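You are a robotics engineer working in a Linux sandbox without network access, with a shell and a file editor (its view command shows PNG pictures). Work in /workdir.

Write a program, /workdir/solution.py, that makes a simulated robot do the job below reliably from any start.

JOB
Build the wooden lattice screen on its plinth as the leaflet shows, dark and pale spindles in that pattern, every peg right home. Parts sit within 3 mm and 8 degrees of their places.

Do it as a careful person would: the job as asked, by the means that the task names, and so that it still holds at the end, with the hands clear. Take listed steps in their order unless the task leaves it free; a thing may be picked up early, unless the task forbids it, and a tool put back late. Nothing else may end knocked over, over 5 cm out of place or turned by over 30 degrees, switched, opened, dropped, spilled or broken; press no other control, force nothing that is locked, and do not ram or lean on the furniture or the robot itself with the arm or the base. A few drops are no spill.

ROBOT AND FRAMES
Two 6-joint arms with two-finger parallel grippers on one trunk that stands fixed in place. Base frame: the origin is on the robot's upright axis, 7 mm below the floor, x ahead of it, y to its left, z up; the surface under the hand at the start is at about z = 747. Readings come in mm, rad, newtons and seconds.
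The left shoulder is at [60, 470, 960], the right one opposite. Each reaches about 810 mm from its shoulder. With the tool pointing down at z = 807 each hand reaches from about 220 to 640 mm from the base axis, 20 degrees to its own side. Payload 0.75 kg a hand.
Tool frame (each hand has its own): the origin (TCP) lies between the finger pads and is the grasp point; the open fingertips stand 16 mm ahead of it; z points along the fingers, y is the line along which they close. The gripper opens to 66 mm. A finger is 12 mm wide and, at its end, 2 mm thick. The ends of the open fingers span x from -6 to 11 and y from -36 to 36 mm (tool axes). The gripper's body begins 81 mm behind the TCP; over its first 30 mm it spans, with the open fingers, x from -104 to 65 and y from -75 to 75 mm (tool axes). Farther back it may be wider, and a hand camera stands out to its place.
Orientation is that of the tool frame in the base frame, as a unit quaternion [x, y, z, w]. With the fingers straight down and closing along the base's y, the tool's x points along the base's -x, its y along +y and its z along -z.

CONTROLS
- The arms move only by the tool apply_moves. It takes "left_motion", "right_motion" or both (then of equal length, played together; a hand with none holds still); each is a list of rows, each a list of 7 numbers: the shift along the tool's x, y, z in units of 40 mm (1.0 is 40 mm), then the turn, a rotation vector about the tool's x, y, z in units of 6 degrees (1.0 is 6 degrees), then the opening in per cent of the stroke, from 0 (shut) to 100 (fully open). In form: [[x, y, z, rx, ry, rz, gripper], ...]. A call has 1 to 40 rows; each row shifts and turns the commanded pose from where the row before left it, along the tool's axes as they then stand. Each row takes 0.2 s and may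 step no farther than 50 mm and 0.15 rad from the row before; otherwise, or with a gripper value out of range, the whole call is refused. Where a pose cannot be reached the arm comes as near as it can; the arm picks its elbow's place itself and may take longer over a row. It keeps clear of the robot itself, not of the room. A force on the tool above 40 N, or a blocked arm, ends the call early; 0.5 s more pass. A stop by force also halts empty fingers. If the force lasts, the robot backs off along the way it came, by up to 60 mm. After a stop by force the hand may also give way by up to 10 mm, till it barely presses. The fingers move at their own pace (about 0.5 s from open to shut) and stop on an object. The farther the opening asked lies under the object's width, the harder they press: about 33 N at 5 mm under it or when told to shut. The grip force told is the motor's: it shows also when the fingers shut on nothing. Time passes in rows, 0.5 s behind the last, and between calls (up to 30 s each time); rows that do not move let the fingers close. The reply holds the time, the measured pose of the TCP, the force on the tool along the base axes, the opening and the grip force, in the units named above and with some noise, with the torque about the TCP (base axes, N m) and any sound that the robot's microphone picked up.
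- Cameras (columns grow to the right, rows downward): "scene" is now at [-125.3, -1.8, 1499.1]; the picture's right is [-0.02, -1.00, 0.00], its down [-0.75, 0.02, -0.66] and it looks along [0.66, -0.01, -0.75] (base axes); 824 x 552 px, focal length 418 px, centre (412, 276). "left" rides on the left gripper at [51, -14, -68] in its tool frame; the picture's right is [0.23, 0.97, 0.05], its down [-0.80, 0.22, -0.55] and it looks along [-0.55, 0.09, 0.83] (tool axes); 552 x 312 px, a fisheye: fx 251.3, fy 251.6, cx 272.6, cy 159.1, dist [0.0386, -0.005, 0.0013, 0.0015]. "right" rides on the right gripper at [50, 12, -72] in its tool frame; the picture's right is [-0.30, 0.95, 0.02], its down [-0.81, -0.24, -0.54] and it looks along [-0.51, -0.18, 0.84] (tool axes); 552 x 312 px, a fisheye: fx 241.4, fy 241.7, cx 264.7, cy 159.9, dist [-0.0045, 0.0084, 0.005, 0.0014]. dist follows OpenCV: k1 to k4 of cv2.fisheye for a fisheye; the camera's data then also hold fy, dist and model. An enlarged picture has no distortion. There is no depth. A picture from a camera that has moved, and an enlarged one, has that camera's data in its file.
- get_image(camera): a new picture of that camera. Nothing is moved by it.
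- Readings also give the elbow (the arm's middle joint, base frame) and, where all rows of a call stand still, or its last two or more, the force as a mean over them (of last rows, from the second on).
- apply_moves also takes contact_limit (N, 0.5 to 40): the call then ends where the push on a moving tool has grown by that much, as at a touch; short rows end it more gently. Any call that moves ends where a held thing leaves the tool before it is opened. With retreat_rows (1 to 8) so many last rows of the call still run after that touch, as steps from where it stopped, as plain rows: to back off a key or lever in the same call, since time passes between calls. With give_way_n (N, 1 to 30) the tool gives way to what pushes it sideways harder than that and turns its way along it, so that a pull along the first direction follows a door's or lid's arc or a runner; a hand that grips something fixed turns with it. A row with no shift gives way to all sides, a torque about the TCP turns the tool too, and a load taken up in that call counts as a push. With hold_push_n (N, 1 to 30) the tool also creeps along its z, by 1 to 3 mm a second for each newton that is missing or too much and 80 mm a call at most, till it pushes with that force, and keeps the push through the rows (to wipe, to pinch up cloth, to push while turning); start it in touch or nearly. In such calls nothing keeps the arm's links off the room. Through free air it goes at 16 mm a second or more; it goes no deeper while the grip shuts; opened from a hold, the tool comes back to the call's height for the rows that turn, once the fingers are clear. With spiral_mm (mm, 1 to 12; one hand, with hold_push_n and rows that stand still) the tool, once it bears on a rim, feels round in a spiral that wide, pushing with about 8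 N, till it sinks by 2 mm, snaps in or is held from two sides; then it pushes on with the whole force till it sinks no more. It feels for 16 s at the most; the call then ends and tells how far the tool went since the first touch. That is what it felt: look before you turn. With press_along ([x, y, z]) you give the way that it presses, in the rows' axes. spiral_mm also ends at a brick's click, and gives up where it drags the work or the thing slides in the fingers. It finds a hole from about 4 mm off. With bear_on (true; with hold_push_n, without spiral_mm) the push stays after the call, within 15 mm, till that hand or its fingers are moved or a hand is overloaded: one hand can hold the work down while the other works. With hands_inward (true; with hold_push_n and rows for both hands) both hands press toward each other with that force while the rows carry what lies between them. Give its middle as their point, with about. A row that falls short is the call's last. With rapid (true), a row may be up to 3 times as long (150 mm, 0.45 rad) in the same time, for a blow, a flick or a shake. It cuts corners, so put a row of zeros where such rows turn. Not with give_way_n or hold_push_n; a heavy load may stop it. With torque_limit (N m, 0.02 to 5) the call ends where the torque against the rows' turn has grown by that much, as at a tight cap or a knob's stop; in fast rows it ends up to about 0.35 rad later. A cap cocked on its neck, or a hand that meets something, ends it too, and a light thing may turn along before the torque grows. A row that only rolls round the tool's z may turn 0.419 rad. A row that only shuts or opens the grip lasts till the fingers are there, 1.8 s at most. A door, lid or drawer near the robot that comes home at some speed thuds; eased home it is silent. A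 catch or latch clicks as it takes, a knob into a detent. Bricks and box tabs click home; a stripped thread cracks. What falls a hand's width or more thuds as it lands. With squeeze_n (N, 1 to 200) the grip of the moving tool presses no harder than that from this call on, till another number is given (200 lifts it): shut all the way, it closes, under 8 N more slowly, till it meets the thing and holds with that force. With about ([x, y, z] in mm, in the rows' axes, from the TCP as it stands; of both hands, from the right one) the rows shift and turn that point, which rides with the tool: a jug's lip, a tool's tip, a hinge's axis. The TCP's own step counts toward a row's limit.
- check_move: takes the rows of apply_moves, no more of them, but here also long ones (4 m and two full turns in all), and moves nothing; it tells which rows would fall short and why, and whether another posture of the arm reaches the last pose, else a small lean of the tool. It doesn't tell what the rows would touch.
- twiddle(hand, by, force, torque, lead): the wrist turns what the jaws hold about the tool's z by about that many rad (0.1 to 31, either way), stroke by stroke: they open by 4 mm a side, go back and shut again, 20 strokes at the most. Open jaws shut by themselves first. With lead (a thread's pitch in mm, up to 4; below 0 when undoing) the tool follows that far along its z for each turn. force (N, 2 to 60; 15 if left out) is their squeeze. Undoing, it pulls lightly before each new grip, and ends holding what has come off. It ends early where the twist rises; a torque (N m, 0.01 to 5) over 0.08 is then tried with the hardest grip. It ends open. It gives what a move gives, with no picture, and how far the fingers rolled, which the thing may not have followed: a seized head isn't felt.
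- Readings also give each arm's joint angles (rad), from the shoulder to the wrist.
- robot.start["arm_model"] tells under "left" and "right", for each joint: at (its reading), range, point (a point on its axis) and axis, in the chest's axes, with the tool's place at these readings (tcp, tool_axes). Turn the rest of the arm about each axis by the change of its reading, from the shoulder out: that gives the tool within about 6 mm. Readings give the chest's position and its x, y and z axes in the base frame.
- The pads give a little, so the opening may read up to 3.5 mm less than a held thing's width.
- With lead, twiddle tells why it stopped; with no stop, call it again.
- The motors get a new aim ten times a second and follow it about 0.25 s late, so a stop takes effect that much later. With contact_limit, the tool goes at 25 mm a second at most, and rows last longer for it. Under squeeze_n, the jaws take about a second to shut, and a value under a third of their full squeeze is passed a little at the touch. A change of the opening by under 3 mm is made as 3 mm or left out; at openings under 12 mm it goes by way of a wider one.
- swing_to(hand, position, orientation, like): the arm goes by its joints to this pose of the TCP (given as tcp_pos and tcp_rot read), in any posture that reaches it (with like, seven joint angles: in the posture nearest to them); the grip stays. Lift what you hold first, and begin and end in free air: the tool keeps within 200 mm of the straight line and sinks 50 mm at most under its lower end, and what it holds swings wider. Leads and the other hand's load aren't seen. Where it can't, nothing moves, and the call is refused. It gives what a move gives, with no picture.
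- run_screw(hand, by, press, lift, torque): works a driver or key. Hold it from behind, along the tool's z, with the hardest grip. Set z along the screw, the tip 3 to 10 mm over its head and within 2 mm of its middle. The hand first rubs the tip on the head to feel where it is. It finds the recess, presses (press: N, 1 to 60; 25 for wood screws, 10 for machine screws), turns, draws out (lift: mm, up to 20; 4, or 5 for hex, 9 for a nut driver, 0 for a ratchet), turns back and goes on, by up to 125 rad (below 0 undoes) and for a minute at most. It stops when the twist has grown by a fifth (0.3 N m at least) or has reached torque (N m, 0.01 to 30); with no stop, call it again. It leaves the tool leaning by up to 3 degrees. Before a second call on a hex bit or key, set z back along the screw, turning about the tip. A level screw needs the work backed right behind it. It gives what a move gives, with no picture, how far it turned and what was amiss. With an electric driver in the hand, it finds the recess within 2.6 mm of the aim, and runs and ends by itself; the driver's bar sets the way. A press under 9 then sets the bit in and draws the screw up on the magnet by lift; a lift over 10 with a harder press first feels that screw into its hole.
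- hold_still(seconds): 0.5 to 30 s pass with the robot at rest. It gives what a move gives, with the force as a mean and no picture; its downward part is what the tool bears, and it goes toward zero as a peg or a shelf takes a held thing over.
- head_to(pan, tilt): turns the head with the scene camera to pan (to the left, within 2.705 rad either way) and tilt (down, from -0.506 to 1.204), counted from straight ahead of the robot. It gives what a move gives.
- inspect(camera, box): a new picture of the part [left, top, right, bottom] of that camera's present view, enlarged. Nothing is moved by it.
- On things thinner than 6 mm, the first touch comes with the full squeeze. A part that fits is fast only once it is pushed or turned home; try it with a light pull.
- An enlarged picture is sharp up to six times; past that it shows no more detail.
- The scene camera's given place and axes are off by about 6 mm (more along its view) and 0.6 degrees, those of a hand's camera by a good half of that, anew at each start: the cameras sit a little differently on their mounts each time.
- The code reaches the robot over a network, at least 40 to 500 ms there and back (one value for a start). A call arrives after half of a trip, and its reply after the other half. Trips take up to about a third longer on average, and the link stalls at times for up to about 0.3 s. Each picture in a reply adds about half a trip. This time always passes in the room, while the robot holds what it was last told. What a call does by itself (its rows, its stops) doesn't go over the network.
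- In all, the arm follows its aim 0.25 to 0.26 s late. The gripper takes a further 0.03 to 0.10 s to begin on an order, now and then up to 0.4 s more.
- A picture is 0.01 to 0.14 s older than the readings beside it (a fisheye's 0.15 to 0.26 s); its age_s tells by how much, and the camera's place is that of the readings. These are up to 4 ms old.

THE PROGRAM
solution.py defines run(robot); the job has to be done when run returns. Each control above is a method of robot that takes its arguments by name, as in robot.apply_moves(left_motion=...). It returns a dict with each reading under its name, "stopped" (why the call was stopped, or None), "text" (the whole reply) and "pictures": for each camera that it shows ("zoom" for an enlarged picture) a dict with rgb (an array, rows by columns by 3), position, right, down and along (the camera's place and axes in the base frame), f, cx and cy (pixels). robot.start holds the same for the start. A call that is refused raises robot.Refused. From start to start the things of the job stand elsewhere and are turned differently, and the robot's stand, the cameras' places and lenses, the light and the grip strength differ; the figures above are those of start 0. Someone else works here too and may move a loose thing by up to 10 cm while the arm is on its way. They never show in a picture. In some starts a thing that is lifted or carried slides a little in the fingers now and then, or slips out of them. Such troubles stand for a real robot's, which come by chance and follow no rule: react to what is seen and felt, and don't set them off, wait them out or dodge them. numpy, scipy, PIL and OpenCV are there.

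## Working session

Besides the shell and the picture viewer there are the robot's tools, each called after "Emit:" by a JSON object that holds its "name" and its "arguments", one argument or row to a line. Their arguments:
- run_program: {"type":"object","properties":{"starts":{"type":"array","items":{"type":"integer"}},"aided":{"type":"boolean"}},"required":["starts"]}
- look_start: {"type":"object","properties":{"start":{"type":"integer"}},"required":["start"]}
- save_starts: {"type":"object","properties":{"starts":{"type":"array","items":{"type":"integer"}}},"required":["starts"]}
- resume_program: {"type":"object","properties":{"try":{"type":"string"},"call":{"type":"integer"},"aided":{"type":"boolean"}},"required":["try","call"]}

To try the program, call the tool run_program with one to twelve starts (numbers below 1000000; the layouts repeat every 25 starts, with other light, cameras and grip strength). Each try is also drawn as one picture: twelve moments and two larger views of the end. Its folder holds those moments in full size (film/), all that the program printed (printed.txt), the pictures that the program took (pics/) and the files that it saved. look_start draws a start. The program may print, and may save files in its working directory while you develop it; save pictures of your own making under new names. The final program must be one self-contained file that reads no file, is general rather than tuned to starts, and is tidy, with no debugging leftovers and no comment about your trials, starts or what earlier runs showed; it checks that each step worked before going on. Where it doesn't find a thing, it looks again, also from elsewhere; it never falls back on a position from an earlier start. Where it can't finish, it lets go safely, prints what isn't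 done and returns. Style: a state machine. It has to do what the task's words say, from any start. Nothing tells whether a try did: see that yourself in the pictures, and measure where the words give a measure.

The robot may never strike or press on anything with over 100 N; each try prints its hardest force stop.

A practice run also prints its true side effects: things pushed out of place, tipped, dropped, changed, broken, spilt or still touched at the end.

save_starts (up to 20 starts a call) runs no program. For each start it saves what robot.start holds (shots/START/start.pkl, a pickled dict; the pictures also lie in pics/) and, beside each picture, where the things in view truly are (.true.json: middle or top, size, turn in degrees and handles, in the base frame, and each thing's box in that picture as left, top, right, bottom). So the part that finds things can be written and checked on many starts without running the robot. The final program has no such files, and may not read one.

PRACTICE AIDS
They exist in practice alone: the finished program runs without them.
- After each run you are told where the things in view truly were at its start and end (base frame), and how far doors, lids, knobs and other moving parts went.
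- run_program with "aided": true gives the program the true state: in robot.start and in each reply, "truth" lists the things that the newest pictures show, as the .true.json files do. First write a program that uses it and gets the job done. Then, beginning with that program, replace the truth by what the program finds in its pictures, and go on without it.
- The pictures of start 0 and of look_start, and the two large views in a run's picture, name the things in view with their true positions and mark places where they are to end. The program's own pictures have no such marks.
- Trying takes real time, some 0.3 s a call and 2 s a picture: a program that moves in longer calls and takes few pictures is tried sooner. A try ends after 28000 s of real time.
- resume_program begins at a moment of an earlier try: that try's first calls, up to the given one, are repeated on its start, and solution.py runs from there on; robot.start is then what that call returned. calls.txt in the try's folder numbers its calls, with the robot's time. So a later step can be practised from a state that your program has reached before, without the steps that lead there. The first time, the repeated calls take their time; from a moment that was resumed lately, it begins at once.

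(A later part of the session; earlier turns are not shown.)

```bash
cd /workdir && wc -l src/* && cat src/80_builder.py
```

```text
   114 src/00_geometry.py
    74 src/10_camera.py
   275 src/20_arm.py
   201 src/30_mat.py
   224 src/40_shapes.py
   200 src/50_fitting.py
    61 src/60_leaflet.py
   393 src/62_finding.py
   322 src/70_planning.py
   259 src/75_bench.py
   640 src/80_builder.py
  2763 total
# ---------------------------------------------------------------- the job

ENTRY = {"spindle": 9.0, "bar": 9.0, "stile": 12.0, "rail": 28.0, "crest": 10.0}
# The stages by which a stile takes the tongues of the bars. Each has the stile's turn and then, for the lower
# and the upper tongue, how far the foremost lip of the groove reaches past its end and pushes it aside.
OUTSIDE, BESIDE, TOUCHING, AROUND = np.array([(0.5, -4, -4.3, -4, -4.3), (0.5, 2.3, -4.3, 2.5, -4.3),
                                              (0.45, 2.3, 0.8, 2.5, 2.6), (0.08, 3.7, 1.1, 4, 3.0)])


def places_of(pattern, bench):
    """The places on the plinth, in the leaflet's order. A row begins where it is farthest from the arms."""
    shapes, plinth, steps = bench.shapes, bench.plinth, []
    reaches = np.min([norm(carry(plinth.pose, plinth.shape.holes[:4, :3]) - arm.shoulder) for arm in bench.arms], 0)
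    for row, tones in enumerate(pattern):
        if row:
            steps.append(("bar", None, 0, 4 + 60 * row))
        steps += [("spindle", tones[k], COLUMNS[k], 44 + 60 * row) for k in np.argsort(-reaches)]
    steps += [("stile", None, x, 24) for x in POSTS] + [("rail", None, 0, 184), ("crest", None, 0, 202)]
    scale = plinth.shape.scale
    return [Place(kind, shapes[kind], tone, plinth, frame(about_z(np.pi * (x > 0)), (scale * x, 0, scale * z)))
            for kind, tone, x, z in steps]


class Builder:
    """The state machine. Each state returns the next one, and a setback leads to recover."""

    def __init__(self, robot):
        self.bench = Bench(robot)
        self.views, self.pattern = None, None
        self.job, self.arm, self.grip, self.error = None, None, None, np.eye(4)
        self.setbacks, self.searches, self.legs, self.tries = 0, 0, 0, 0
        self.shunned, self.engaged, self.blind, self.reseated = [], False, False, False
        self.more_push, self.grope = 0.0, np.zeros(3)

    def run(self):
        state = self.calibrate
        while state is not None:
            checkpoint(self, state)  # DEV
            try:
                state = state()
            except (Setback, self.bench.robot.Refused, ValueError, cv2.error) as setback:
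                print(f"In state {state.__name__}: {setback}.")
                log("SETBACK", state.__name__, setback)
                self.setbacks += 1
                state = self.recover if self.setbacks < 10 else self.give_up

    # getting ready

    def calibrate(self):
        """Takes the measure of the robot and the mat, with the head turned another way at each new attempt."""
        self.views = self.bench.calibrate((0.0, 0.12, -0.12)[self.setbacks % 3])
        return self.read_leaflet

    def read_leaflet(self):
        bench = self.bench
        for radius in (260, 300, 235, 350):
            view = bench.head.look(carry(bench.mat.pose, [300, 0, 0]), radius)
            corners = card_corners(view)
            self.pattern = None if corners is None else read_pattern(view, corners)
            if self.pattern is not None:
                bench.fixtures.append(card_in_room(view, corners, bench.mat.z))
                return self.survey
        raise Setback("the leaflet cannot be read")

    def survey(self):
        bench = self.bench
        mosaic = bench.mosaic(bench.mat.pose)
        bench.find_plinth(mosaic, self.views)
        bench.find_loose(mosaic, self.views)
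        bench.places = places_of(self.pattern, bench)
        self.views = None  # DEV
        return self.choose

    # fetching a part

    @property
    def to_do(self):
        return self.bench.to_do

    def stops_for(self, part, arms):
        """Where a part may wait near some arms: on the mat, or a stile also in a rack's free socket."""
        bench = self.bench
        stops = open_places(part, bench.mat, arms, bench.things, 1 if part.kind == "stile" else 2)
        racks = [thing for thing in bench.loose if thing.kind == "rack" and part.kind == "stile"]
        for rack, k in itertools.product(racks, range(8)):
            seat = frame(about_z(k * np.pi / 4), part.shape.scale * STILE_HOLE)
            socket = Place("stile", part.shape, None, rack, seat)
            if not overlaps(socket, [thing for thing in bench.loose if thing not in (part, rack)]):
                stops.append(socket)
        return stops

    def plan(self, parts, places):
        """The cheapest transfer, with the more stops to choose from the harder it is."""
        bench = self.bench
        if parts[0].toppled:
            places = [stop for arm in bench.arms for stop in self.stops_for(parts[0], [arm])]
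        job = Transfer(bench.arms, parts, places, bench.things, self.shunned)
        if job.cost > 4.5 and not parts[0].toppled:
            job.add_stops(self.stops_for(parts[0], bench.arms))
        if job.cost > 9 and not parts[0].toppled:
            job.add_stops([stop for arm in bench.arms for stop in self.stops_for(parts[0], [arm])])
        job.stances = job.obstacles = job.onward = None  # DEV
        return job if job.take else None

    def plan_aside(self, thing, spot):
        """A transfer that takes a thing away from a spot."""
        stops = [stop for arm in self.bench.arms for stop in self.stops_for(thing, [arm])]
        return self.plan([thing], [stop for stop in stops if norm(stop.skin - spot).min() > 90])

    def choose(self):
        """Plans how a part gets to the next place. What is in the way is moved aside first."""
        if self.bench.leaning:
            return self.straighten
        if not self.to_do:
            return self.finish
        place, loose = self.to_do[0], [thing for thing in self.bench.loose if thing.kind != "rack"]
        parts = [thing for thing in loose if str(thing) == str(place)]
        parts.sort(key=lambda part: part.middle @ place.pose[:3, 0])
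        alike = len(parts) > 1 and place.kind != "stile" and not any(part.toppled for part in parts)
        choices = [parts] if alike else [[part] for part in parts]
        stray = next((thing for thing in loose if gaps(thing.skin, solids_of([place])).min() < 3), None)
        if stray is None:
            self.job = next(filter(None, (self.plan(choice, [place]) for choice in choices)), None)
        else:
            self.job = self.plan([stray], [place]) if stray in parts else self.plan_aside(stray, place.middle)
        if self.job is None and self.searches:
            near = {(thing, part): norm(thing.skin - part.middle).min()
                    for part in parts for thing in loose if thing is not part}
            pairs = [pair for pair in sorted(near, key=near.get) if near[pair] < 80]
            jobs = (self.plan_aside(thing, part.middle) for thing, part in pairs)
            self.job = next(filter(None, jobs), None)
        if self.job is None or self.legs > 12:
            return self.search
        self.arm, self.legs, self.tries = self.job.take.arm, self.legs + 1, 0
        log("JOB", len(self.bench.built), self.job.take.thing, self.arm.side, "cost %.1f" % self.job.cost, self.job.take.hold.name, "from", self.job.take.thing.middle, "to", self.job.give.thing.middle, "" if self.job.give.thing is place else "VIA", self.job.take.joints, self.job.give.joints)
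        return self.approach

    def locate(self, part):
        """Looks whether a part by the hand is still there. Returns its pose."""
        bench = self.bench
        views = [self.arm.look(), bench.head.look(part.middle, part.size / 2 + 25)]
        solids = solids_of([thing for thing in bench.loose + (bench.leaning or bench.built) if thing is not part])
        reckoned = views[0].pose
        self.error = bench.register(views[0]).pose @ inverse(reckoned)
        spread = (1.5, 1.5, 1, *[150 / part.size] * 3)
        fit = Fit(part.shape, part.pose, spread, views, solids, frame(position=part.middle))
        log("  refit", [(len(s.weights), round(float(s.weights.mean()), 2)) for s in fit.sights], deg6(step_between(part.pose, fit.pose)), "err", carry(self.error, part.middle) - part.middle)
        note_sights(fit.sights)  # DEV
        if fit.quality < SURE[part.kind] - 0.12:
            bench.forget(part)
            raise Setback(f"the {part} is no longer where it was")
        part.pose = fit.pose
        return fit.pose @ groove_turn(part, views, solids, 0.3) if part.kind == "stile" else fit.pose

    def approach(self):
        """Brings the open hand over the part."""
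        bench, arm, take = self.bench, self.arm, self.job.take
        for other in bench.arms:
            if other is not arm:
                bench.park(other)
        bench.travel(arm, take.hover)
        arm.set_grip(take.opening)
        self.shunned.append(take.tool)
        pose = self.locate(take.thing)
        as_planned, take.thing.pose = np.allclose(take.thing.pose, pose), pose
        return self.grasp if as_planned else self.choose

    def grasp(self):
        """Lowers the fingers round the part by short steps and shuts them. They let go if it is not as expected."""
        arm, take, part = self.arm, self.job.take, self.job.take.thing
        tool = inverse(self.error) @ part.pose @ take.relative
        arm.glide(shifted(tool, 0.55 * take.way_out), 8)
        arm.settle(shifted(tool, 0.5 * take.way_out), PINCH, (1.5, 1.5, 5, 0.03, 0.03, 0.03))
        try:
            if part.kind != "spindle":
                self.locate(part)
            for share in (0.2, 0):
                arm.glide(shifted(tool, share * take.way_out), 5)
                log("  at part", deg6(step_between(arm.pose, shifted(tool, share * take.way_out))))
                if arm.stopped or norm(step_between(arm.pose, shifted(tool, share * take.way_out))[:3]) > 7:
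                    raise Setback(f"the fingers do not get round the {part}")
            arm.settle(tool, PINCH, (1.2, 1.2, 1.2, 0.02, 0.02, 0.02), 3)
            arm.set_grip(0)
            log("  shut", arm.opening, take.hold.width)
            self.check_grip()
            if part.kind != "spindle" and not take.hold.skewed:
                self.locate(part)
        except Setback:
            self.let_go(take)
            raise
        self.grip = inverse(take.relative)
        self.bench.forget(part)
        return self.reseat if self.has_tipped(part) and not self.reseated else self.lift

    def has_tipped(self, part):
        """Whether a part is the stile that is due, with its peg in its hole and its groove to the lattice."""
        if part.kind != "stile" or not any(place.tongued for place in self.to_do[:1]):
            return False
        step = step_between(self.to_do[0].pose, part.pose)
        return norm(step[:3]) < 5 and norm(step[3:]) < 0.25

    def reseat(self):
        """Sets a stile that has tipped on its peg upright again."""
        take = self.job.take
        self.grip = inverse(self.error @ self.arm.pose) @ take.thing.pose
        self.job.give, take.thing, self.reseated = take, self.to_do[0], True
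        self.shunned.pop()
        self.bring(0.3 * UP, 2, free=False)
        return self.release

    def let_go(self, stance):
        self.arm.set_grip(stance.opening)
        self.grip = None
        self.arm.glide(shifted(self.arm.pose, stance.way_out), 10)

    def loosen(self):
        """Frees a part that stands askew or in the screen. Returns the tool pose from which its lift counts.

        A stile is first righted, lest its peg jam, and drawn off the tongues. Other parts are drawn along their pegs.
        """
        arm, start, pose = self.arm, self.arm.pose, self.held.pose
        axis, foot = pose[:3, 2], frame(position=pose[:3, 3])
        if self.held.kind != "stile" or axis[2] < 0.9:
            if 0.85 < abs(axis[2]) < 0.985:
                arm.glide(shifted(start, 10 * axis / axis[2]), 3)
            return start
        if axis[2] < 0.999:
            start = foot @ frame(turn(0.75 * np.cross(axis, UP))) @ inverse(foot) @ start
            arm.glide(start, 2, False)
        for post in self.bench.places:
            if post.tongued and norm(post.pose[:3, 3] - pose[:3, 3]) < 15:
                arm.glide(shifted(start, 22 * UP), 3, False)
                start = shifted(start, -20 * post.pose[:3, 0])
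                arm.glide(shifted(start, 22 * UP), 4)
        return start

    def lift(self):
        """Lifts the part. One that slides in the fingers is planned anew."""
        self.arm.glide(shifted(self.loosen(), 42 * UP), 10)
        self.check_load()
        self.shunned.pop()
        if self.grips_by(self.job.take.hold):
            return self.redirect if self.job.take.hold.skewed else self.carry
        self.lift_clear()
        return self.redirect

    def grips_by(self, hold):
        """Whether the fingers are as far apart as a hold has them."""
        return -6 < self.arm.opening - hold.width < 3 and not self.arm.empty

    def check_grip(self):
        if not self.grips_by(self.job.give.hold):
            raise Setback(f"the {self.place} does not sit in the fingers")

    def check_load(self):
        if self.arm.empty:
            raise Setback(f"the {self.place} has slipped out of the fingers")

    @property
    def held(self):
        """The part in the fingers, in the arm's reckoning."""
        part = self.job.take.thing
        return Thing(part.kind, part.shape, self.arm.pose @ self.grip, part.tone)

    @property
    def load(self):
        """Points of the part in the fingers, in the tool frame."""
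        return np.zeros((0, 3)) if self.grip is None else carry(self.grip, box_points(self.held.shape.boxes, 16))

    def doubt(self, size):
        """How the part may have moved in the fingers."""
        turns = (2, 6, 2) if self.held.kind == "spindle" else (1.2, 2, 1)
        return Doubt(self.arm.pose @ PINCH, size * np.array([2, 0.7, 2, *turns]))

    def carry(self):
        """Brings the part over its place."""
        give, place = self.job.give, self.job.give.thing
        over = self.arm.reach(shifted(give.tool, self.offset(ENTRY[place.kind] + 16, 20)), give.joints)
        if over is None:
            raise Setback("the place is out of reach")
        self.engaged, self.reseated, self.error, self.grope = False, False, np.eye(4), np.zeros(3)
        self.more_push = 0.8 * any(thing.kind == "stile" for thing in self.bench.built)
        self.bench.travel(self.arm, over, self.load)
        self.check_load()
        return self.align if place.pegged else self.set_down

    # fitting it

    @property
    def place(self):
        return self.job.give.thing

    @property
    def entry(self):
        return ENTRY[self.place.kind] * self.place.shape.scale

    def offset(self, height, outward=0.0):
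        """From the place to a point over it. A stile comes from outside, for the bars' tongues to enter its groove."""
< truncated lines 311-352 >
... "stile": (0.015, 0.015, 0.06)}.get(place.kind, (0.02, 0.02, 0.008))
            arm.settle(tool, frame(position=local(arm.pose, self.foot)), precision * np.array([1, 1, 2.5, *turns]), 7)
        log("  brought", offset, "now", misfit(place, self.error @ self.held.pose).ravel(), "out", unit((self.foot - arm.shoulder)[:2]))

    def align(self):
        """Lines the part up just over its holes."""
        outward = 11 * (self.place.tongued and not self.engaged)
        self.gauge(1)
        tool, balls = self.tool_for(nearest_twin(self.place, self.held.pose)), gripper_balls(round(self.arm.opening))
        room = Obstacles(self.bench.things).clearance(carry_balls(tool, balls[balls[:, 2] < -20]))
        if room < 2 or norm(step_between(tool, self.job.give.tool)[3:]) > 0.25:
            self.lift_clear()
            return self.redirect
        self.bring(self.offset(self.entry + 7, outward))
        self.gauge(0.4)
        return self.engage if outward else self.insert

    @property
    def side(self):
        """The side from which a stile is turned in."""
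        return np.sign(TURN_SHARES[self.job.give.lead_in])

    def lip(self, side):
        """Where a lip of the raised stile's groove passes the two bars, in the stile's frame."""
        return self.place.shape.scale * np.array([(12, -4.65 * side, z) for z in (50, 110)]) - (self.entry + 6) * UP

    def depths(self, tongues):
        """How far the hindmost lip reaches past the end of each tongue."""
        return local(self.place.pose, carry(self.error @ self.held.pose, self.lip(-self.side)))[:, 0] - tongues

    def at_tongues(self, stage, tongues):
        """The tool pose for a stage of turning a stile in."""
        scale, angle = self.place.shape.scale, stage[0] * TURN_SHARES[self.job.give.lead_in]
        depths = stage[1::2] - 4.6 * (stage[0] - abs(angle))
        low, high = np.c_[tongues + depths, (stage[2::2] + self.more_push - 3.9 * scale) * self.side]
        lean = turn(np.cross(UP, np.r_[high - low, 0]) / (60 * scale))
        lip = frame(lean @ about_z(angle), (*low, 50 * scale))
        return self.tool_for(self.place.pose @ lip @ frame(position=-self.lip(self.side)[0]))

    def pass_through(self, stages, tongues):
        arm = self.arm
        arm.follow([arm.nearest_posture(self.at_tongues(stage, tongues), arm.joints) for stage in stages])
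        log("  stage", stages[-1][0], "lip miss", (carry(arm.pose @ self.grip, self.lip(self.side)) - carry(self.at_tongues(stages[-1], tongues) @ self.grip, self.lip(self.side))).dot(self.place.pose[:3, :2] * [1, self.side]).ravel())

    def engage(self):
        """Brings the stile before the tongues, turned so that one lip of its groove comes first."""
        bench = self.bench
        if bench.sway([bench.look_at_lattice(self.place)], 6) is not None:
            raise Setback("the lattice leans")
        self.arm.glide(self.at_tongues(OUTSIDE, bench.tongues(self.place, self.held)))
        self.gauge(0.5)
        return self.turn_in

    def turn_in(self):
        """Lays one lip against the tongues and turns the other round them. If a bar is pushed along, it backs off."""
        tongues = self.bench.tongues(self.place, self.held)
        lip = self.grip @ frame(position=self.lip(self.side).mean(0))
        for start, stage in ((OUTSIDE, BESIDE), (BESIDE, TOUCHING)):
            self.pass_through(np.linspace(start, stage, 5)[1:], tongues)
            self.arm.settle(self.at_tongues(stage, tongues), lip, (0.7, 0.7, 2.5, 0.012, 0.012, 0.05))
        stages = np.linspace(TOUCHING, AROUND, 10)
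        for way in (stages[1:7], stages[7:], stages[-1:], stages[-1:]):
            self.pass_through(way, tongues)
            pushed = self.bench.tongues(self.place, self.held) - tongues
            log("  turned: depths", self.depths(tongues + pushed), "pushed", pushed)
            self.engaged = len(way) < 6 and self.depths(tongues + pushed).min() > 1.6
            if self.engaged:
                self.gauge(0.5)
                return self.insert
            if pushed.max() > 1.3:
                break
        way_back = np.vstack([np.linspace(way[-1], TOUCHING, 10), np.linspace(TOUCHING, BESIDE, 8), OUTSIDE])
        self.pass_through(way_back, tongues)
        tipped = pushed[1] > pushed[0] + 0.7
        self.more_push += -1.5 if tipped else 1.1
        return self.try_again

    def enter(self, mouth):
        """Lowers the part past the height at which pegs meet their holes. Returns whether they were worked in."""
        self.bring((mouth - 5) * UP + 0.8 * self.inward + self.grope, 2.5, free=False)
        for push in (0.2, 0.5):
            if self.height > mouth - 2.5:
                across = np.cross(UP, self.inward)
                forces = [push * self.inward + side * across - 2 * UP for side in (0, 0, 0.3, -0.3, 0)]
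                self.arm.press(self.foot, forces)
                log("  pressed", misfit(self.place, self.error @ self.held.pose).ravel())
        return self.height < mouth - 2.5

    def insert(self):
        """Lowers the part home. If a peg misses its hole, the part is lifted again.

        Where the cameras do not show the peg over its hole, each new try gropes to another side.
        """
        self.bring((self.entry + 3) * UP + 0.5 * self.inward + self.grope, 3, 0.55)
        entered = self.enter(self.entry)
        if entered and self.place.kind == "rail":
            misses = self.gauge(0.6)
            log("  half", misses.ravel())
            entered = misses[:, 2].max() < self.entry - 1.5 and self.enter(ENTRY["spindle"])
        if entered:
            self.bring(-0.5 * UP + self.grope, 3, free=False)
        misses = self.gauge(0.6) - self.grope
        log("  inserted", misses.ravel())
        height, aside = misses[:, 2].max(), norm(misses[:, :2])
        if height < 5.5 and aside.min() < 2.5 + 1.5 * (abs(height) < 3.5) and aside.max() < 6:
            return self.release
        self.arm.glide(shifted(self.arm.pose, (self.entry + 8 - misses[:, 2].min()) * UP), 5)
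        self.grope = about_z(2.4 * self.tries)[:, 0] * (2.2 + 0.15 * self.tries) * self.blind
        return self.try_again

    def try_again(self):
        self.tries += 1
        log("AGAIN", self.tries)
        if self.tries > 5:
            raise Setback(f"the {self.place} does not go home")
        return self.align

    def measure_grip(self):
        """Measures how the part sits in the fingers, even if it has turned or slid far in them."""
        bench, arm, part = self.bench, self.arm, self.held
        views = [arm.look(), bench.head.look(part.middle, part.size / 2 + 25)]
        reckoned, doubt, fits = views[0].pose, self.doubt(1.5), []
        self.error = bench.register(views[0]).pose @ inverse(reckoned)
        taken, grips = self.job.take.hold, [self.grip]
        if taken.skewed:
            grips.append(inverse(taken.square) @ taken.tool @ self.grip)
        if not self.grips_by(self.job.give.hold):
            grips += [inverse(arm.pose) @ shifted(part.pose, -slide * UP) for slide in (10, 20, 30, 42, 55, 70)]
        for pivot in np.radians([0, -20, 20, -40, 40, -60, 60]):
            for grip in grips:
                start = self.error @ doubt.about @ frame(about_y(pivot)) @ inverse(PINCH) @ grip
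                fits.append(Fit(part.shape, start, doubt.spread, views, about=doubt.about))
            if best_fit(fits).quality > 0.55:
                break
        fit = best_fit(fits)
        log("  held", [round(f.quality, 2) for f in fits], deg6(step_between(part.pose, fit.pose)))
        note_sights(fit.sights)  # DEV
        if fit.quality > 0.35:
            self.grip = inverse(self.error @ arm.pose) @ fit.pose

    def set_down(self):
        """Sets the part on the mat."""
        self.measure_grip()
        self.bring(5 * UP, precision=1.0)
        self.bring(-1 * UP, 2)
        return self.release

    def release(self):
        self.let_go(self.job.give)
        return self.recover if self.place.roll > 0.3 else self.check

    def check(self):
        """Sees that the part sits in its place, now that the hand is off it."""
        bench, place = self.bench, self.place
        views = [self.arm.look(), bench.head.look(place.middle, place.size / 2 + 25)]
        views[0].pose = self.error @ views[0].pose
        fit = Fit(place.shape, place.pose, (1, 1, 1.5, *[120 / place.size] * 3), views,
                  solids_of(bench.built + bench.loose, -0.2), frame(position=place.middle))
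        misses = seen_misfit(place, fit.pose, views[1])
        log("  check", [(len(s.weights), round(float(s.weights.mean()), 2)) for s in fit.sights], misses.ravel())
        note_sights(fit.sights)  # DEV
        if fit.quality < SURE[place.kind] - 0.12:
            raise Setback(f"the {place} is not where it was let go")
        if place.base is not bench.plinth or norm(misses).max() > 2.8:
            bench.loose.append(Thing(place.kind, place.shape, fit.pose, place.tone))
            if place.base is bench.plinth:
                raise Setback(f"the {place} does not sit right")
            return self.choose
        place.filled = True
        self.setbacks, self.searches, self.legs = max(self.setbacks - 2, 0), 0, 0
        return self.choose if self.to_do and self.to_do[0].kind == place.kind == "spindle" else self.review

    def review(self):
        """Looks the screen over before more is put on it."""
        self.bench.park(self.arm)
        before = self.to_do
        self.bench.review()
        if self.to_do != before or self.bench.leaning:
            raise Setback("parts have left their places")
        return self.choose

    # setbacks and ends

    def lift_clear(self):
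        """Takes the hand up and away from what it is at, with what it holds."""
        arm = self.arm
        if arm.empty:
            self.grip = None
        if Obstacles(self.bench.things).clearance(arm_balls(arm, arm.joints, tool_balls(arm, self.load))) > 30:
            return
        ways = [45 * unit(UP - arm.pose[:3, 2])] if self.grip is None else [35 * UP, self.offset(5, 20)]
        for way in ways:
            path = arm.line(arm.pose, shifted(arm.pose, way), 6, arm.joints)
            if path is not None:
                arm.follow(path, False)

    def recover(self):
        """Gets the hands out of the way, and takes stock of the screen and of all that lies about."""
        bench, views = self.bench, []
        if not bench.places:
            return self.calibrate
        if self.arm is not None:
            spot = np.r_[self.arm.pose[:2, 3], bench.mat.z + 20]
            self.lift_clear()
            if self.grip is not None:
                self.measure_grip()
            bench.park(self.arm, self.load)
        for arm in bench.arms:
            bench.park(arm)
        mosaic = bench.mosaic(bench.mat.pose)
        bench.follow_plinth(mosaic)
        bench.review()
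        if self.arm is not None and self.grip is None:
            views = bench.views_round(self.arm, spot)
        bench.find_loose(mosaic, views)
        return self.choose if self.grip is None else self.redirect

    def redirect(self):
        """Plans anew for the part as it now sits in the fingers: to its place at first, or else to the mat."""
        bench, arm, place = self.bench, self.arm, self.place
        self.measure_grip()
        self.tries += 1
        pose, as_taken = self.held.pose, self.grips_by(self.job.take.hold)
        places = self.stops_for(self.held, [arm])
        steps = {stop: step_between(nearest_twin(stop, pose), pose) / np.repeat([500, 5], 3) for stop in places}
        places.sort(key=lambda stop: stop.risk + norm(steps[stop]))
        is_open = gaps(place.skin, solids_of(bench.loose)).min(initial=FAR) > 3 and place not in self.to_do[1:]
        if self.tries < 4 and as_taken and is_open and not bench.leaning:
            places.insert(0, place)
        elif self.tries > 3:
            self.shunned.append(self.job.give.tool)
            places.sort(key=lambda stop: stop.pegged and self.tries > 8)
        hold = Hold(inverse(self.grip), self.job.take.hold.width if as_taken else arm.opening + 1.5)
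        obstacles = Obstacles(bench.things)
        for place in places:
            give = best_stance(arm, place, hold, obstacles)
            if give is not None:
                self.job.give = give
                log("REDIRECT", place.middle, give.cost)
                return self.carry
        return self.put_back

    def put_back(self):
        """Takes the part back to where it came from."""
        arm, take = self.arm, self.job.take
        tool = nearest_twin(take.thing, take.tool @ self.grip) @ inverse(self.grip)
        tool = take.tool if arm.reach(tool) is None else tool
        self.bench.travel(arm, arm.nearest_posture(shifted(tool, 42 * UP), take.joints), self.load)
        arm.glide(tool, 4, False)
        self.let_go(take)
        return self.recover

    def straighten(self):
        """Takes a leaning lattice by its last part, and sets it upright."""
        bench, place = self.bench, self.bench.built[-1]
        things = [thing for thing in bench.things if thing is not place]
        job = Transfer(bench.arms, bench.leaning[-1:], [place], things, self.shunned)
        if job.take is None:
            return self.give_up
        self.job, self.arm = job, job.take.arm
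        job.stances = job.obstacles = job.onward = None  # DEV
        log("STRAIGHTEN", job.cost, job.take.hold.name, self.arm.side)
        self.approach()
        self.grasp()
        self.bring(2 * UP, 3, free=False)
        self.bring(-0.5 * UP, 2, free=False)
        bench.leaning = []
        self.release()
        return self.review

    def search(self):
        """Looks again for a part that is missing or cannot be got at, each time from other places."""
        bench = self.bench
        log("SEARCH", self.searches, self.to_do[0])
        if self.searches == len(SEARCH_SPOTS):
            return self.give_up
        spot, self.searches = SEARCH_SPOTS[self.searches], self.searches + 1
        views = [view for arm in bench.arms for view in bench.views_round(arm, bench.on_side(arm, spot))]
        bench.find_loose(bench.mosaic(bench.mat.pose), views)
        return self.choose

    def finish(self):
        for arm in self.bench.arms:
            self.bench.park(arm)
        print("The lattice screen is built.")

    def give_up(self):
        """Lets go safely, and tells what is not done."""
        try:
            if self.grip is not None:
                self.lift_clear()
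                self.put_back()
            for arm in self.bench.arms if self.bench.fixtures else []:
                self.bench.park(arm)
        except (Setback, self.bench.robot.Refused) as setback:
            print(f"While letting go: {setback}.")
        print("The screen is not finished. Not in place:", ", ".join(map(str, self.to_do)) or "any part")


def run(robot):
    Builder(robot).run()
```

```bash
cd /workdir && sed -n 305,356p src/80_builder.py; cat src/75_bench.py
```

```text
        gauging = self.bench.gauge(self.arm, place, self.held, self.doubt(size), self.error)
        if gauging.quality < 0.4:
            gauging = self.bench.gauge(self.arm, place, self.held, self.doubt(3), self.error)
        if gauging.quality < 0.35:
            raise Setback(f"the {place.kind} in the fingers cannot be made out")
        self.error, self.grip = gauging.error, inverse(self.arm.pose) @ gauging.pose
        self.blind = len(gauging.sights) < 3
        return misfit(place, self.error @ gauging.pose)

    def tool_for(self, pose):
        """The tool pose that puts the held part at a pose."""
        return inverse(self.error) @ pose @ inverse(self.grip)

    @property
    def foot(self):
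        """The point of the held part that meets its seat first."""
        ends = carry(self.held.pose, ends_of(self.place.shape))
        return ends[ends[:, 2].argmin()] if self.place.kind in ("spindle", "stile") else ends.mean(0)

    @property
    def inward(self):
        """The way to aim off, since the soft arm lets a peg that meets something slip the other way."""
        return unit((self.arm.links(self.arm.joints)[1] + 0.1 * self.arm.shoulder - 1.1 * self.foot) * [1, 1, 0])

    @property
    def height(self):
        """How far the held part is over its place."""
        return misfit(self.place, self.error @ self.held.pose)[:, 2].mean()

    def bring(self, offset, step=6.0, precision=None, free=True):
        """Moves the held part to an offset from its place, and trims it there to within so many mm."""
        arm, place = self.arm, self.place
        tool = self.tool_for(shifted(nearest_twin(place, self.held.pose), offset))
        arm.glide(tool, step, free)
        if precision is not None:
            turns = {"spindle": (0.05, 0.05, 0.2), "stile": (0.015, 0.015, 0.06)}.get(place.kind, (0.02, 0.02, 0.008))
            arm.settle(tool, frame(position=local(arm.pose, self.foot)), precision * np.array([1, 1, 2.5, *turns]), 7)
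        log("  brought", offset, "now", misfit(place, self.error @ self.held.pose).ravel(), "out", unit((self.foot - arm.shoulder)[:2]))

    def align(self):
        """Lines the part up just over its holes."""
        outward = 11 * (self.place.tongued and not self.engaged)
        self.gauge(1)
        tool, balls = self.tool_for(nearest_twin(self.place, self.held.pose)), gripper_balls(round(self.arm.opening))
        room = Obstacles(self.bench.things).clearance(carry_balls(tool, balls[balls[:, 2] < -20]))
        if room < 2 or norm(step_between(tool, self.job.give.tool)[3:]) > 0.25:
            self.lift_clear()
            return self.redirect
        self.bring(self.offset(self.entry + 7, outward))
        self.gauge(0.4)
        return self.engage if outward else self.insert

# ---------------------------------------------------------------- the bench

KIT = {"rack": 2, "stile": 2, "rail": 1, "crest": 1, "bar": 2, "spindle": 12}
SEARCH_SPOTS = np.array([(-70, 320, 20), (-60, 110, 20), (-150, 330, 20),
                         (40, 280, 20), (-170, 100, 20), (60, 90, 20)], float)
EYES = np.array([(-200, 50, 330), (0, 160, 325), (120, 0, 325), (-100, -150, 320)], float)
CALIBRATION_POSES = [((-60, 80, 120), 10, 0, 50), ((-170, 60, 100), 5, 0, -40), ((-60, 30, 110), 25, 0, 140),
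                     ((-160, 20, 150), 30, 30, 20), ((-130, 80, 110), -15, -40, -40)]


class Bench:
    """What is known of the things on the table, and the ways to look at them and move among them."""

    def __init__(self, robot):
        self.robot = robot
        self.arms = [Arm(robot, "left"), Arm(robot, "right")]
        self.head = Head(robot, self.arms)
        self.mat, self.shapes, self.plinth = None, make_shapes(0.96), None
        self.fixtures, self.loose, self.places, self.leaning = [], [], [], []

    @property
    def built(self):
        return [self.plinth] + [place for place in self.places if place.filled] if self.plinth else []

    @property
    def to_do(self):
        return [place for place in self.places if not place.filled]

    @property
    def things(self):
        return self.fixtures + self.loose + self.built + self.leaning

    def forget(self, part):
        self.loose = [thing for thing in self.loose if thing is not part]

    # moving

    def travel(self, arm, goal, load=np.zeros((0, 3))):
        """Swings an arm to a posture, clear of the things; load holds points of what it carries, in the tool frame."""
        for _ in range(3):
            for q in route(arm, goal, Obstacles(self.things), tool_balls(arm, load)):
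                arm.swing(q, 0.5 if len(load) else 1.6)
                if arm.stopped:
                    break
            if not arm.stopped or (len(load) and arm.empty):
                return
        raise Setback("the arm is stopped on its way")

    def park(self, arm, load=np.zeros((0, 3))):
        if np.abs(arm.joints - arm.rest).max() > 0.1:
            self.travel(arm, arm.rest, load)

    # looking

    def mosaic(self, pose):
        return [self.head.look(carry(pose, [u, v, 0]), 140) for v in (375, 125, -125, -375) for u in (-200, 70)]

    def views_round(self, arm, point, registered=True):
        """Hand views of a point from high up on four sides."""
        views = []
        if arm.opening < STROKE - 4:
            arm.set_grip(STROKE)
        for eye in point + EYES * [1, -arm.sign, 1]:
            back = 10 * unit((arm.shoulder + [200, 0, 0] - eye) * [1, 1, 0])
            for q in next(filter(None, (arm.vantages(eye + k * back, point) for k in range(40))), [])[:1]:
                self.travel(arm, q)
                views.append(arm.look())
        self.park(arm)
        return [self.register(view) for view in views] if registered else views

    def on_side(self, arm, spot):
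        """A spot of the mat's left half, or for the right arm its mirror image."""
        return carry(self.mat.pose, np.multiply(spot, [1, -arm.sign, 1]))

    def lay_out(self, z, mosaic):
        """Maps the mat at a height. The table, the robot's deck and all that lies off the mat become obstacles."""
        for view in (self.head.whole, *mosaic):
            view.pose = self.head.true_camera(view.read_pose)
        pose = find_mat(self.head.whole, z)
        if pose is None:
            raise Setback("the mat is not in sight")
        self.mat = Mat(pose, mosaic)
        self.fixtures = [slab(pose, (0, 0, -55), (900, 1200, 50)), slab(frame(), (-20, 0, 740), (200, 600, 95)),
                         slab(pose, (0, -700, 0), (400, 200, 60)), slab(pose, (0, 700, 0), (400, 200, 60))]

    def calibrate(self, pan):
        """Measures the errors of the cameras and the joints against the mat. Returns hand views of the racks."""
        for arm in self.arms:
            arm.swing(arm.leaning(np.r_[arm.pose[:2, 3], 1110], 10))
            arm.swing(arm.rest)
        pose = find_mat(self.head.overview(pan), 750.0)
        if pose is None:
            raise Setback("the mat is not in sight")
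        mosaic = self.mosaic(pose)
        self.lay_out(750.0, mosaic)
        self.loose = [slab(pose, (0, 0, 0), (400, 600, 220))]
        views = [view for arm in self.arms for view in self.views_round(arm, self.on_side(arm, SEARCH_SPOTS[0]), False)]
        self.adjust(mosaic, views, (45, 6, 3), 30)
        stiles = find_standing_stiles(self.shapes["stile"], self.mat, mosaic + views, [])
        self.loose = [slab(pose, (0, 0, 0), (400, 600, 50)), slab(pose, (300, 0, 0), (170, 250, 260)), *stiles]
        low_views = []
        for arm in self.arms:
            for place, *angles in CALIBRATION_POSES:
                q = arm.leaning(self.on_side(arm, place), *angles)
                if Obstacles(self.things).clearance(arm_balls(arm, q, gripper_balls(STROKE))) > 15:
                    self.travel(arm, q)
                    low_views.append(arm.look())
            self.park(arm)
        self.adjust(mosaic, views + low_views, (25, 4), 12)
        self.adjust(mosaic, views + low_views, (6, 3), 4)
        for view in views:
            self.register(view)
        self.loose = []
        return views

    def adjust(self, mosaic, views, searches, doubt):
        """One round of calibration on hand views whose poses are in doubt by so many mm."""
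        matches = [(view, self.mat.locate(view, searches, doubt)) for view in views]
        sightings = [(view, *match) for view, match in matches if match is not None]
        log("located", len(sightings), "of", len(views))
        if any(sum(view.owner is arm for view, *_ in sightings) < 2 for arm in self.arms):
            raise Setback("a hand's camera does not make out the mat")
        self.lay_out(calibrate(self.head, self.arms, self.mat, sightings), mosaic)
        for view in views:
            view.pose = view.owner.true_camera(view.read_pose)
        log("z", self.mat.z, *[np.degrees(arm.offsets) for arm in self.arms])

    def register(self, view):
        """Corrects the pose of a hand view by the felt that it shows."""
        if self.mat.locate(view, (5, 3), 1.5) is None:
            self.mat.locate(view, (12, 4, 3), 5)
        return view

    def find_plinth(self, mosaic, views):
        """Finds the plinth, and by its size that of the kit. Its x is to point to the robot's right."""
        shape = self.shapes["plinth"]
        for found in find_lying("plinth", shape, Plan(self.mat, mosaic), mosaic, []):
            level = frame(about_z(heading(found.pose[:3, 0])), (*found.pose[:2, 3], self.mat.z))
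            fit = Fit(shape, level, (2, 2, 1, 0, 0, 0.3, 0.03), mosaic + views)
            self.shapes = make_shapes(shape.scale * fit.growth)
            self.plinth = Thing("plinth", self.shapes["plinth"], fit.pose @ HALF_TURNS[int(fit.pose[1, 0] > 0)])
            log("plinth", fit.quality, self.plinth.shape.scale, self.plinth.pose[:3, 3], self.mat.z)
            return
        raise Setback("the plinth is not in sight")

    def follow_plinth(self, mosaic):
        """Notes where the plinth now is, with all that it bears."""
        plinth = self.plinth
        fit = Fit(plinth.shape, plinth.pose, (2, 2, 0, 0, 0, 1), mosaic, solids_of(self.built[1:] + self.loose))
        log("  plinth again", fit.quality, deg6(step_between(plinth.pose, fit.pose)))
        found = None
        if fit.quality < SURE["plinth"]:
            found = next(find_lying("plinth", plinth.shape, Plan(self.mat, mosaic), mosaic, []), None)
        if found is None and fit.quality < 0.4:
            raise Setback("the plinth is not in sight")
        pose = (found or fit).pose
        plinth.pose = shifted(pose @ HALF_TURNS[int(pose[1, 0] > 0)], (plinth.pose - pose)[2, 3] * UP)

    def review(self):
        """Empties the places whose parts are gone, from the top down to the first layer that still bears one.

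        If the lattice has tipped over on its pegs, leaning holds its parts as they now stand.
        """
        top = max(thing.middle[2] for thing in self.built)
        middles = carry(self.plinth.pose, [(x, 0, 0.6 * (top - self.mat.z)) for x in (-70, 70)])
        views, bearing = [self.head.look(middle, 125) for middle in middles], -np.inf
        sway = self.sway(views)
        slack, moved = (1, frame()) if sway is None else (3, sway)
        parts = {place: Thing(place.kind, place.shape, moved @ place.pose, place.tone) for place in self.built[1:]}
        for place in self.built[:0:-1]:
            if place.pose[2, 3] > bearing - 5 or (place.kind == "stile" and not self.places[-2].filled):
                part = parts[place]
                others = [parts.get(thing, thing) for thing in self.built + self.loose if thing is not place]
                fit = Fit(part.shape, part.pose, slack * np.array([1, 1, 0.5, *[60 / part.size] * 3]), views,
                          solids_of(others, -0.2), frame(position=part.middle))
                log("    review", place, round(fit.quality, 2), round(fit.share, 2), misfit(place, fit.pose).ravel())
                seated = sway is not None or norm(seen_misfit(place, fit.pose, views[0])).max() < 2.8
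                part.pose, place.filled = fit.pose, (seated and fit.quality > 0.48) or fit.share < 0.2
                if place.filled and place.kind != "stile":
                    bearing = place.pose[2, 3]
        self.leaning = [] if sway is None else [parts[place] for place in self.built[1:]]

    def sway(self, views, limit=3.8):
        """The move by which the top bar has tipped off its place, if it is over a limit."""
        hinge = self.plinth.pose @ frame(position=24 * self.plinth.shape.scale * UP)
        for bar in [place for place in self.built if place.kind == "bar"][-1:]:
            starts = [hinge @ frame(about_x(0.17 * k)) @ inverse(hinge) @ bar.pose for k in (0, -1, 1, -2, 2)]
            fit = best_fit([Fit(bar.shape, start, (3, 3, 2.5, 4, 1, 1.5), views, about=hinge) for start in starts])
            log("    sway", round(fit.quality, 2), misfit(bar, fit.pose).ravel())
            if fit.quality > 0.44 and norm(seen_misfit(bar, fit.pose, views[0]).mean(0)) > limit:
                return fit.pose @ inverse(bar.pose)
        return None

    def missing(self, kind):
        return max(KIT[kind] - sum(thing.kind == kind for thing in self.loose + self.built), 0)

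    def find_askew(self, place):
        """Looks for a part that sticks askew in an open place."""
        extents = np.ptp(place.shape.skin, axis=0)
        turns = np.minimum(400 / np.maximum(np.roll(extents, 1), np.roll(extents, 2)), 8)
        foot = frame(place.pose[:3, :3], (*place.pose[:2, 3], place.skin[:, 2].min() + 6))
        doubt, solids = Doubt(foot, (1.5, 1.5, place.size / 50 + 1, *turns)), solids_of(self.built + self.loose, -0.2)
        view = self.head.look(place.middle, place.size / 2 + 30)
        starts = [doubt(np.array([0, 0, 1, *tilt, 0])) @ place.pose for tilt in itertools.product((-2, 0, 2), repeat=2)]
        fit = best_fit(Fit(place.shape, start, doubt.spread, [view], solids, foot) for start in starts)
        log("  askew", place, round(fit.quality, 2), round(fit.share, 2), misfit(place, fit.pose).ravel())
        part = Thing(place.kind, place.shape, fit.pose, place.tone)
        if fit.quality > 0.58 and fit.share > 0.4 and not overlaps(part, self.loose):
            self.loose.append(part)

    def find_loose(self, mosaic, close_views):
        """Forgets the loose things that are no longer where they were, and looks for those that are missing."""
        views, plan = mosaic + close_views, Plan(self.mat, mosaic)
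        for thing in list(self.loose):
            self.loose.remove(thing)
            fit = Fit(thing.shape, thing.pose, (1, 1, 1, 1, 1, 0.5), views, solids_of(self.loose + self.built))
            log("  again", thing.kind, thing.tone, round(fit.quality, 2), round(fit.share, 2))
            if fit.quality > SURE[thing.kind] - 0.1 or fit.share < 0.3:
                self.loose.append(thing)
        for place in self.to_do:
            if abs(place.seat - self.to_do[0].seat)[2, 3] < 1 and self.missing(place.kind):
                self.find_askew(place)
        for kind in (*KIT, "lying stile"):
            shape, known = self.shapes[kind.split()[-1]], self.loose + self.built
            if kind == "spindle":
                finds = find_spindles(shape, self.mat, views, known) if close_views else []
            elif kind == "stile":
                finds = find_standing_stiles(shape, self.mat, views, known)
            else:
                finds = find_lying(kind.split()[-1], shape, plan, views, known)
            self.loose += itertools.islice(finds, self.missing(kind.split()[-1]))
        log("missing", {kind: self.missing(kind) for kind in KIT if self.missing(kind)})

    def gauge(self, arm, place, part, doubt, error):
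        """Measures a part by a hand against its place, and notes where the base of that place now is."""
        borne = self.built[1:] if place.base is self.plinth else []
        seat = [place.base] + (borne[-9:] if place.kind != "stile" else [])
        others = [thing for thing in borne if thing not in seat]
        scene = self.head.look(place.middle, max(place.size / 2 + 25, 75))
        gauging = Gauging(scene, arm.look(), seat, others, frame(position=place.pose[:3, 3]), part, doubt, error)
        if gauging.seat_changed:
            raise Setback("the work is not as it was")
        place.base.pose = gauging.shift @ place.base.pose
        return gauging

    def look_at_lattice(self, place):
        """A view of the lattice and of a stile's place beside it."""
        return self.head.look(carry(place.pose, [110, 0, 80]), 120)

    def tongues(self, place, stile):
        """Where the two bars, which have some play, end along the x of a stile's place."""
        view, ends = self.look_at_lattice(place), []
        for bar in (thing for thing in self.built if thing.kind == "bar"):
            solids = solids_of([thing for thing in (*self.built, stile) if thing is not bar], -0.2)
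            about = frame(bar.pose[:3, :3], bar.middle)
            fit = Fit(bar.shape, bar.pose, (3, 2.5, 0.3, 1, 0.1, 1), [view], solids, about)
            ends.append(local(place.pose, carry(fit.pose, ends_of(bar.shape)))[:, 0].min())
            log("  tongue", min(local(place.pose, carry(fit.pose, ends_of(bar.shape))), key=lambda e: e[0]))
        return np.array(ends)
```

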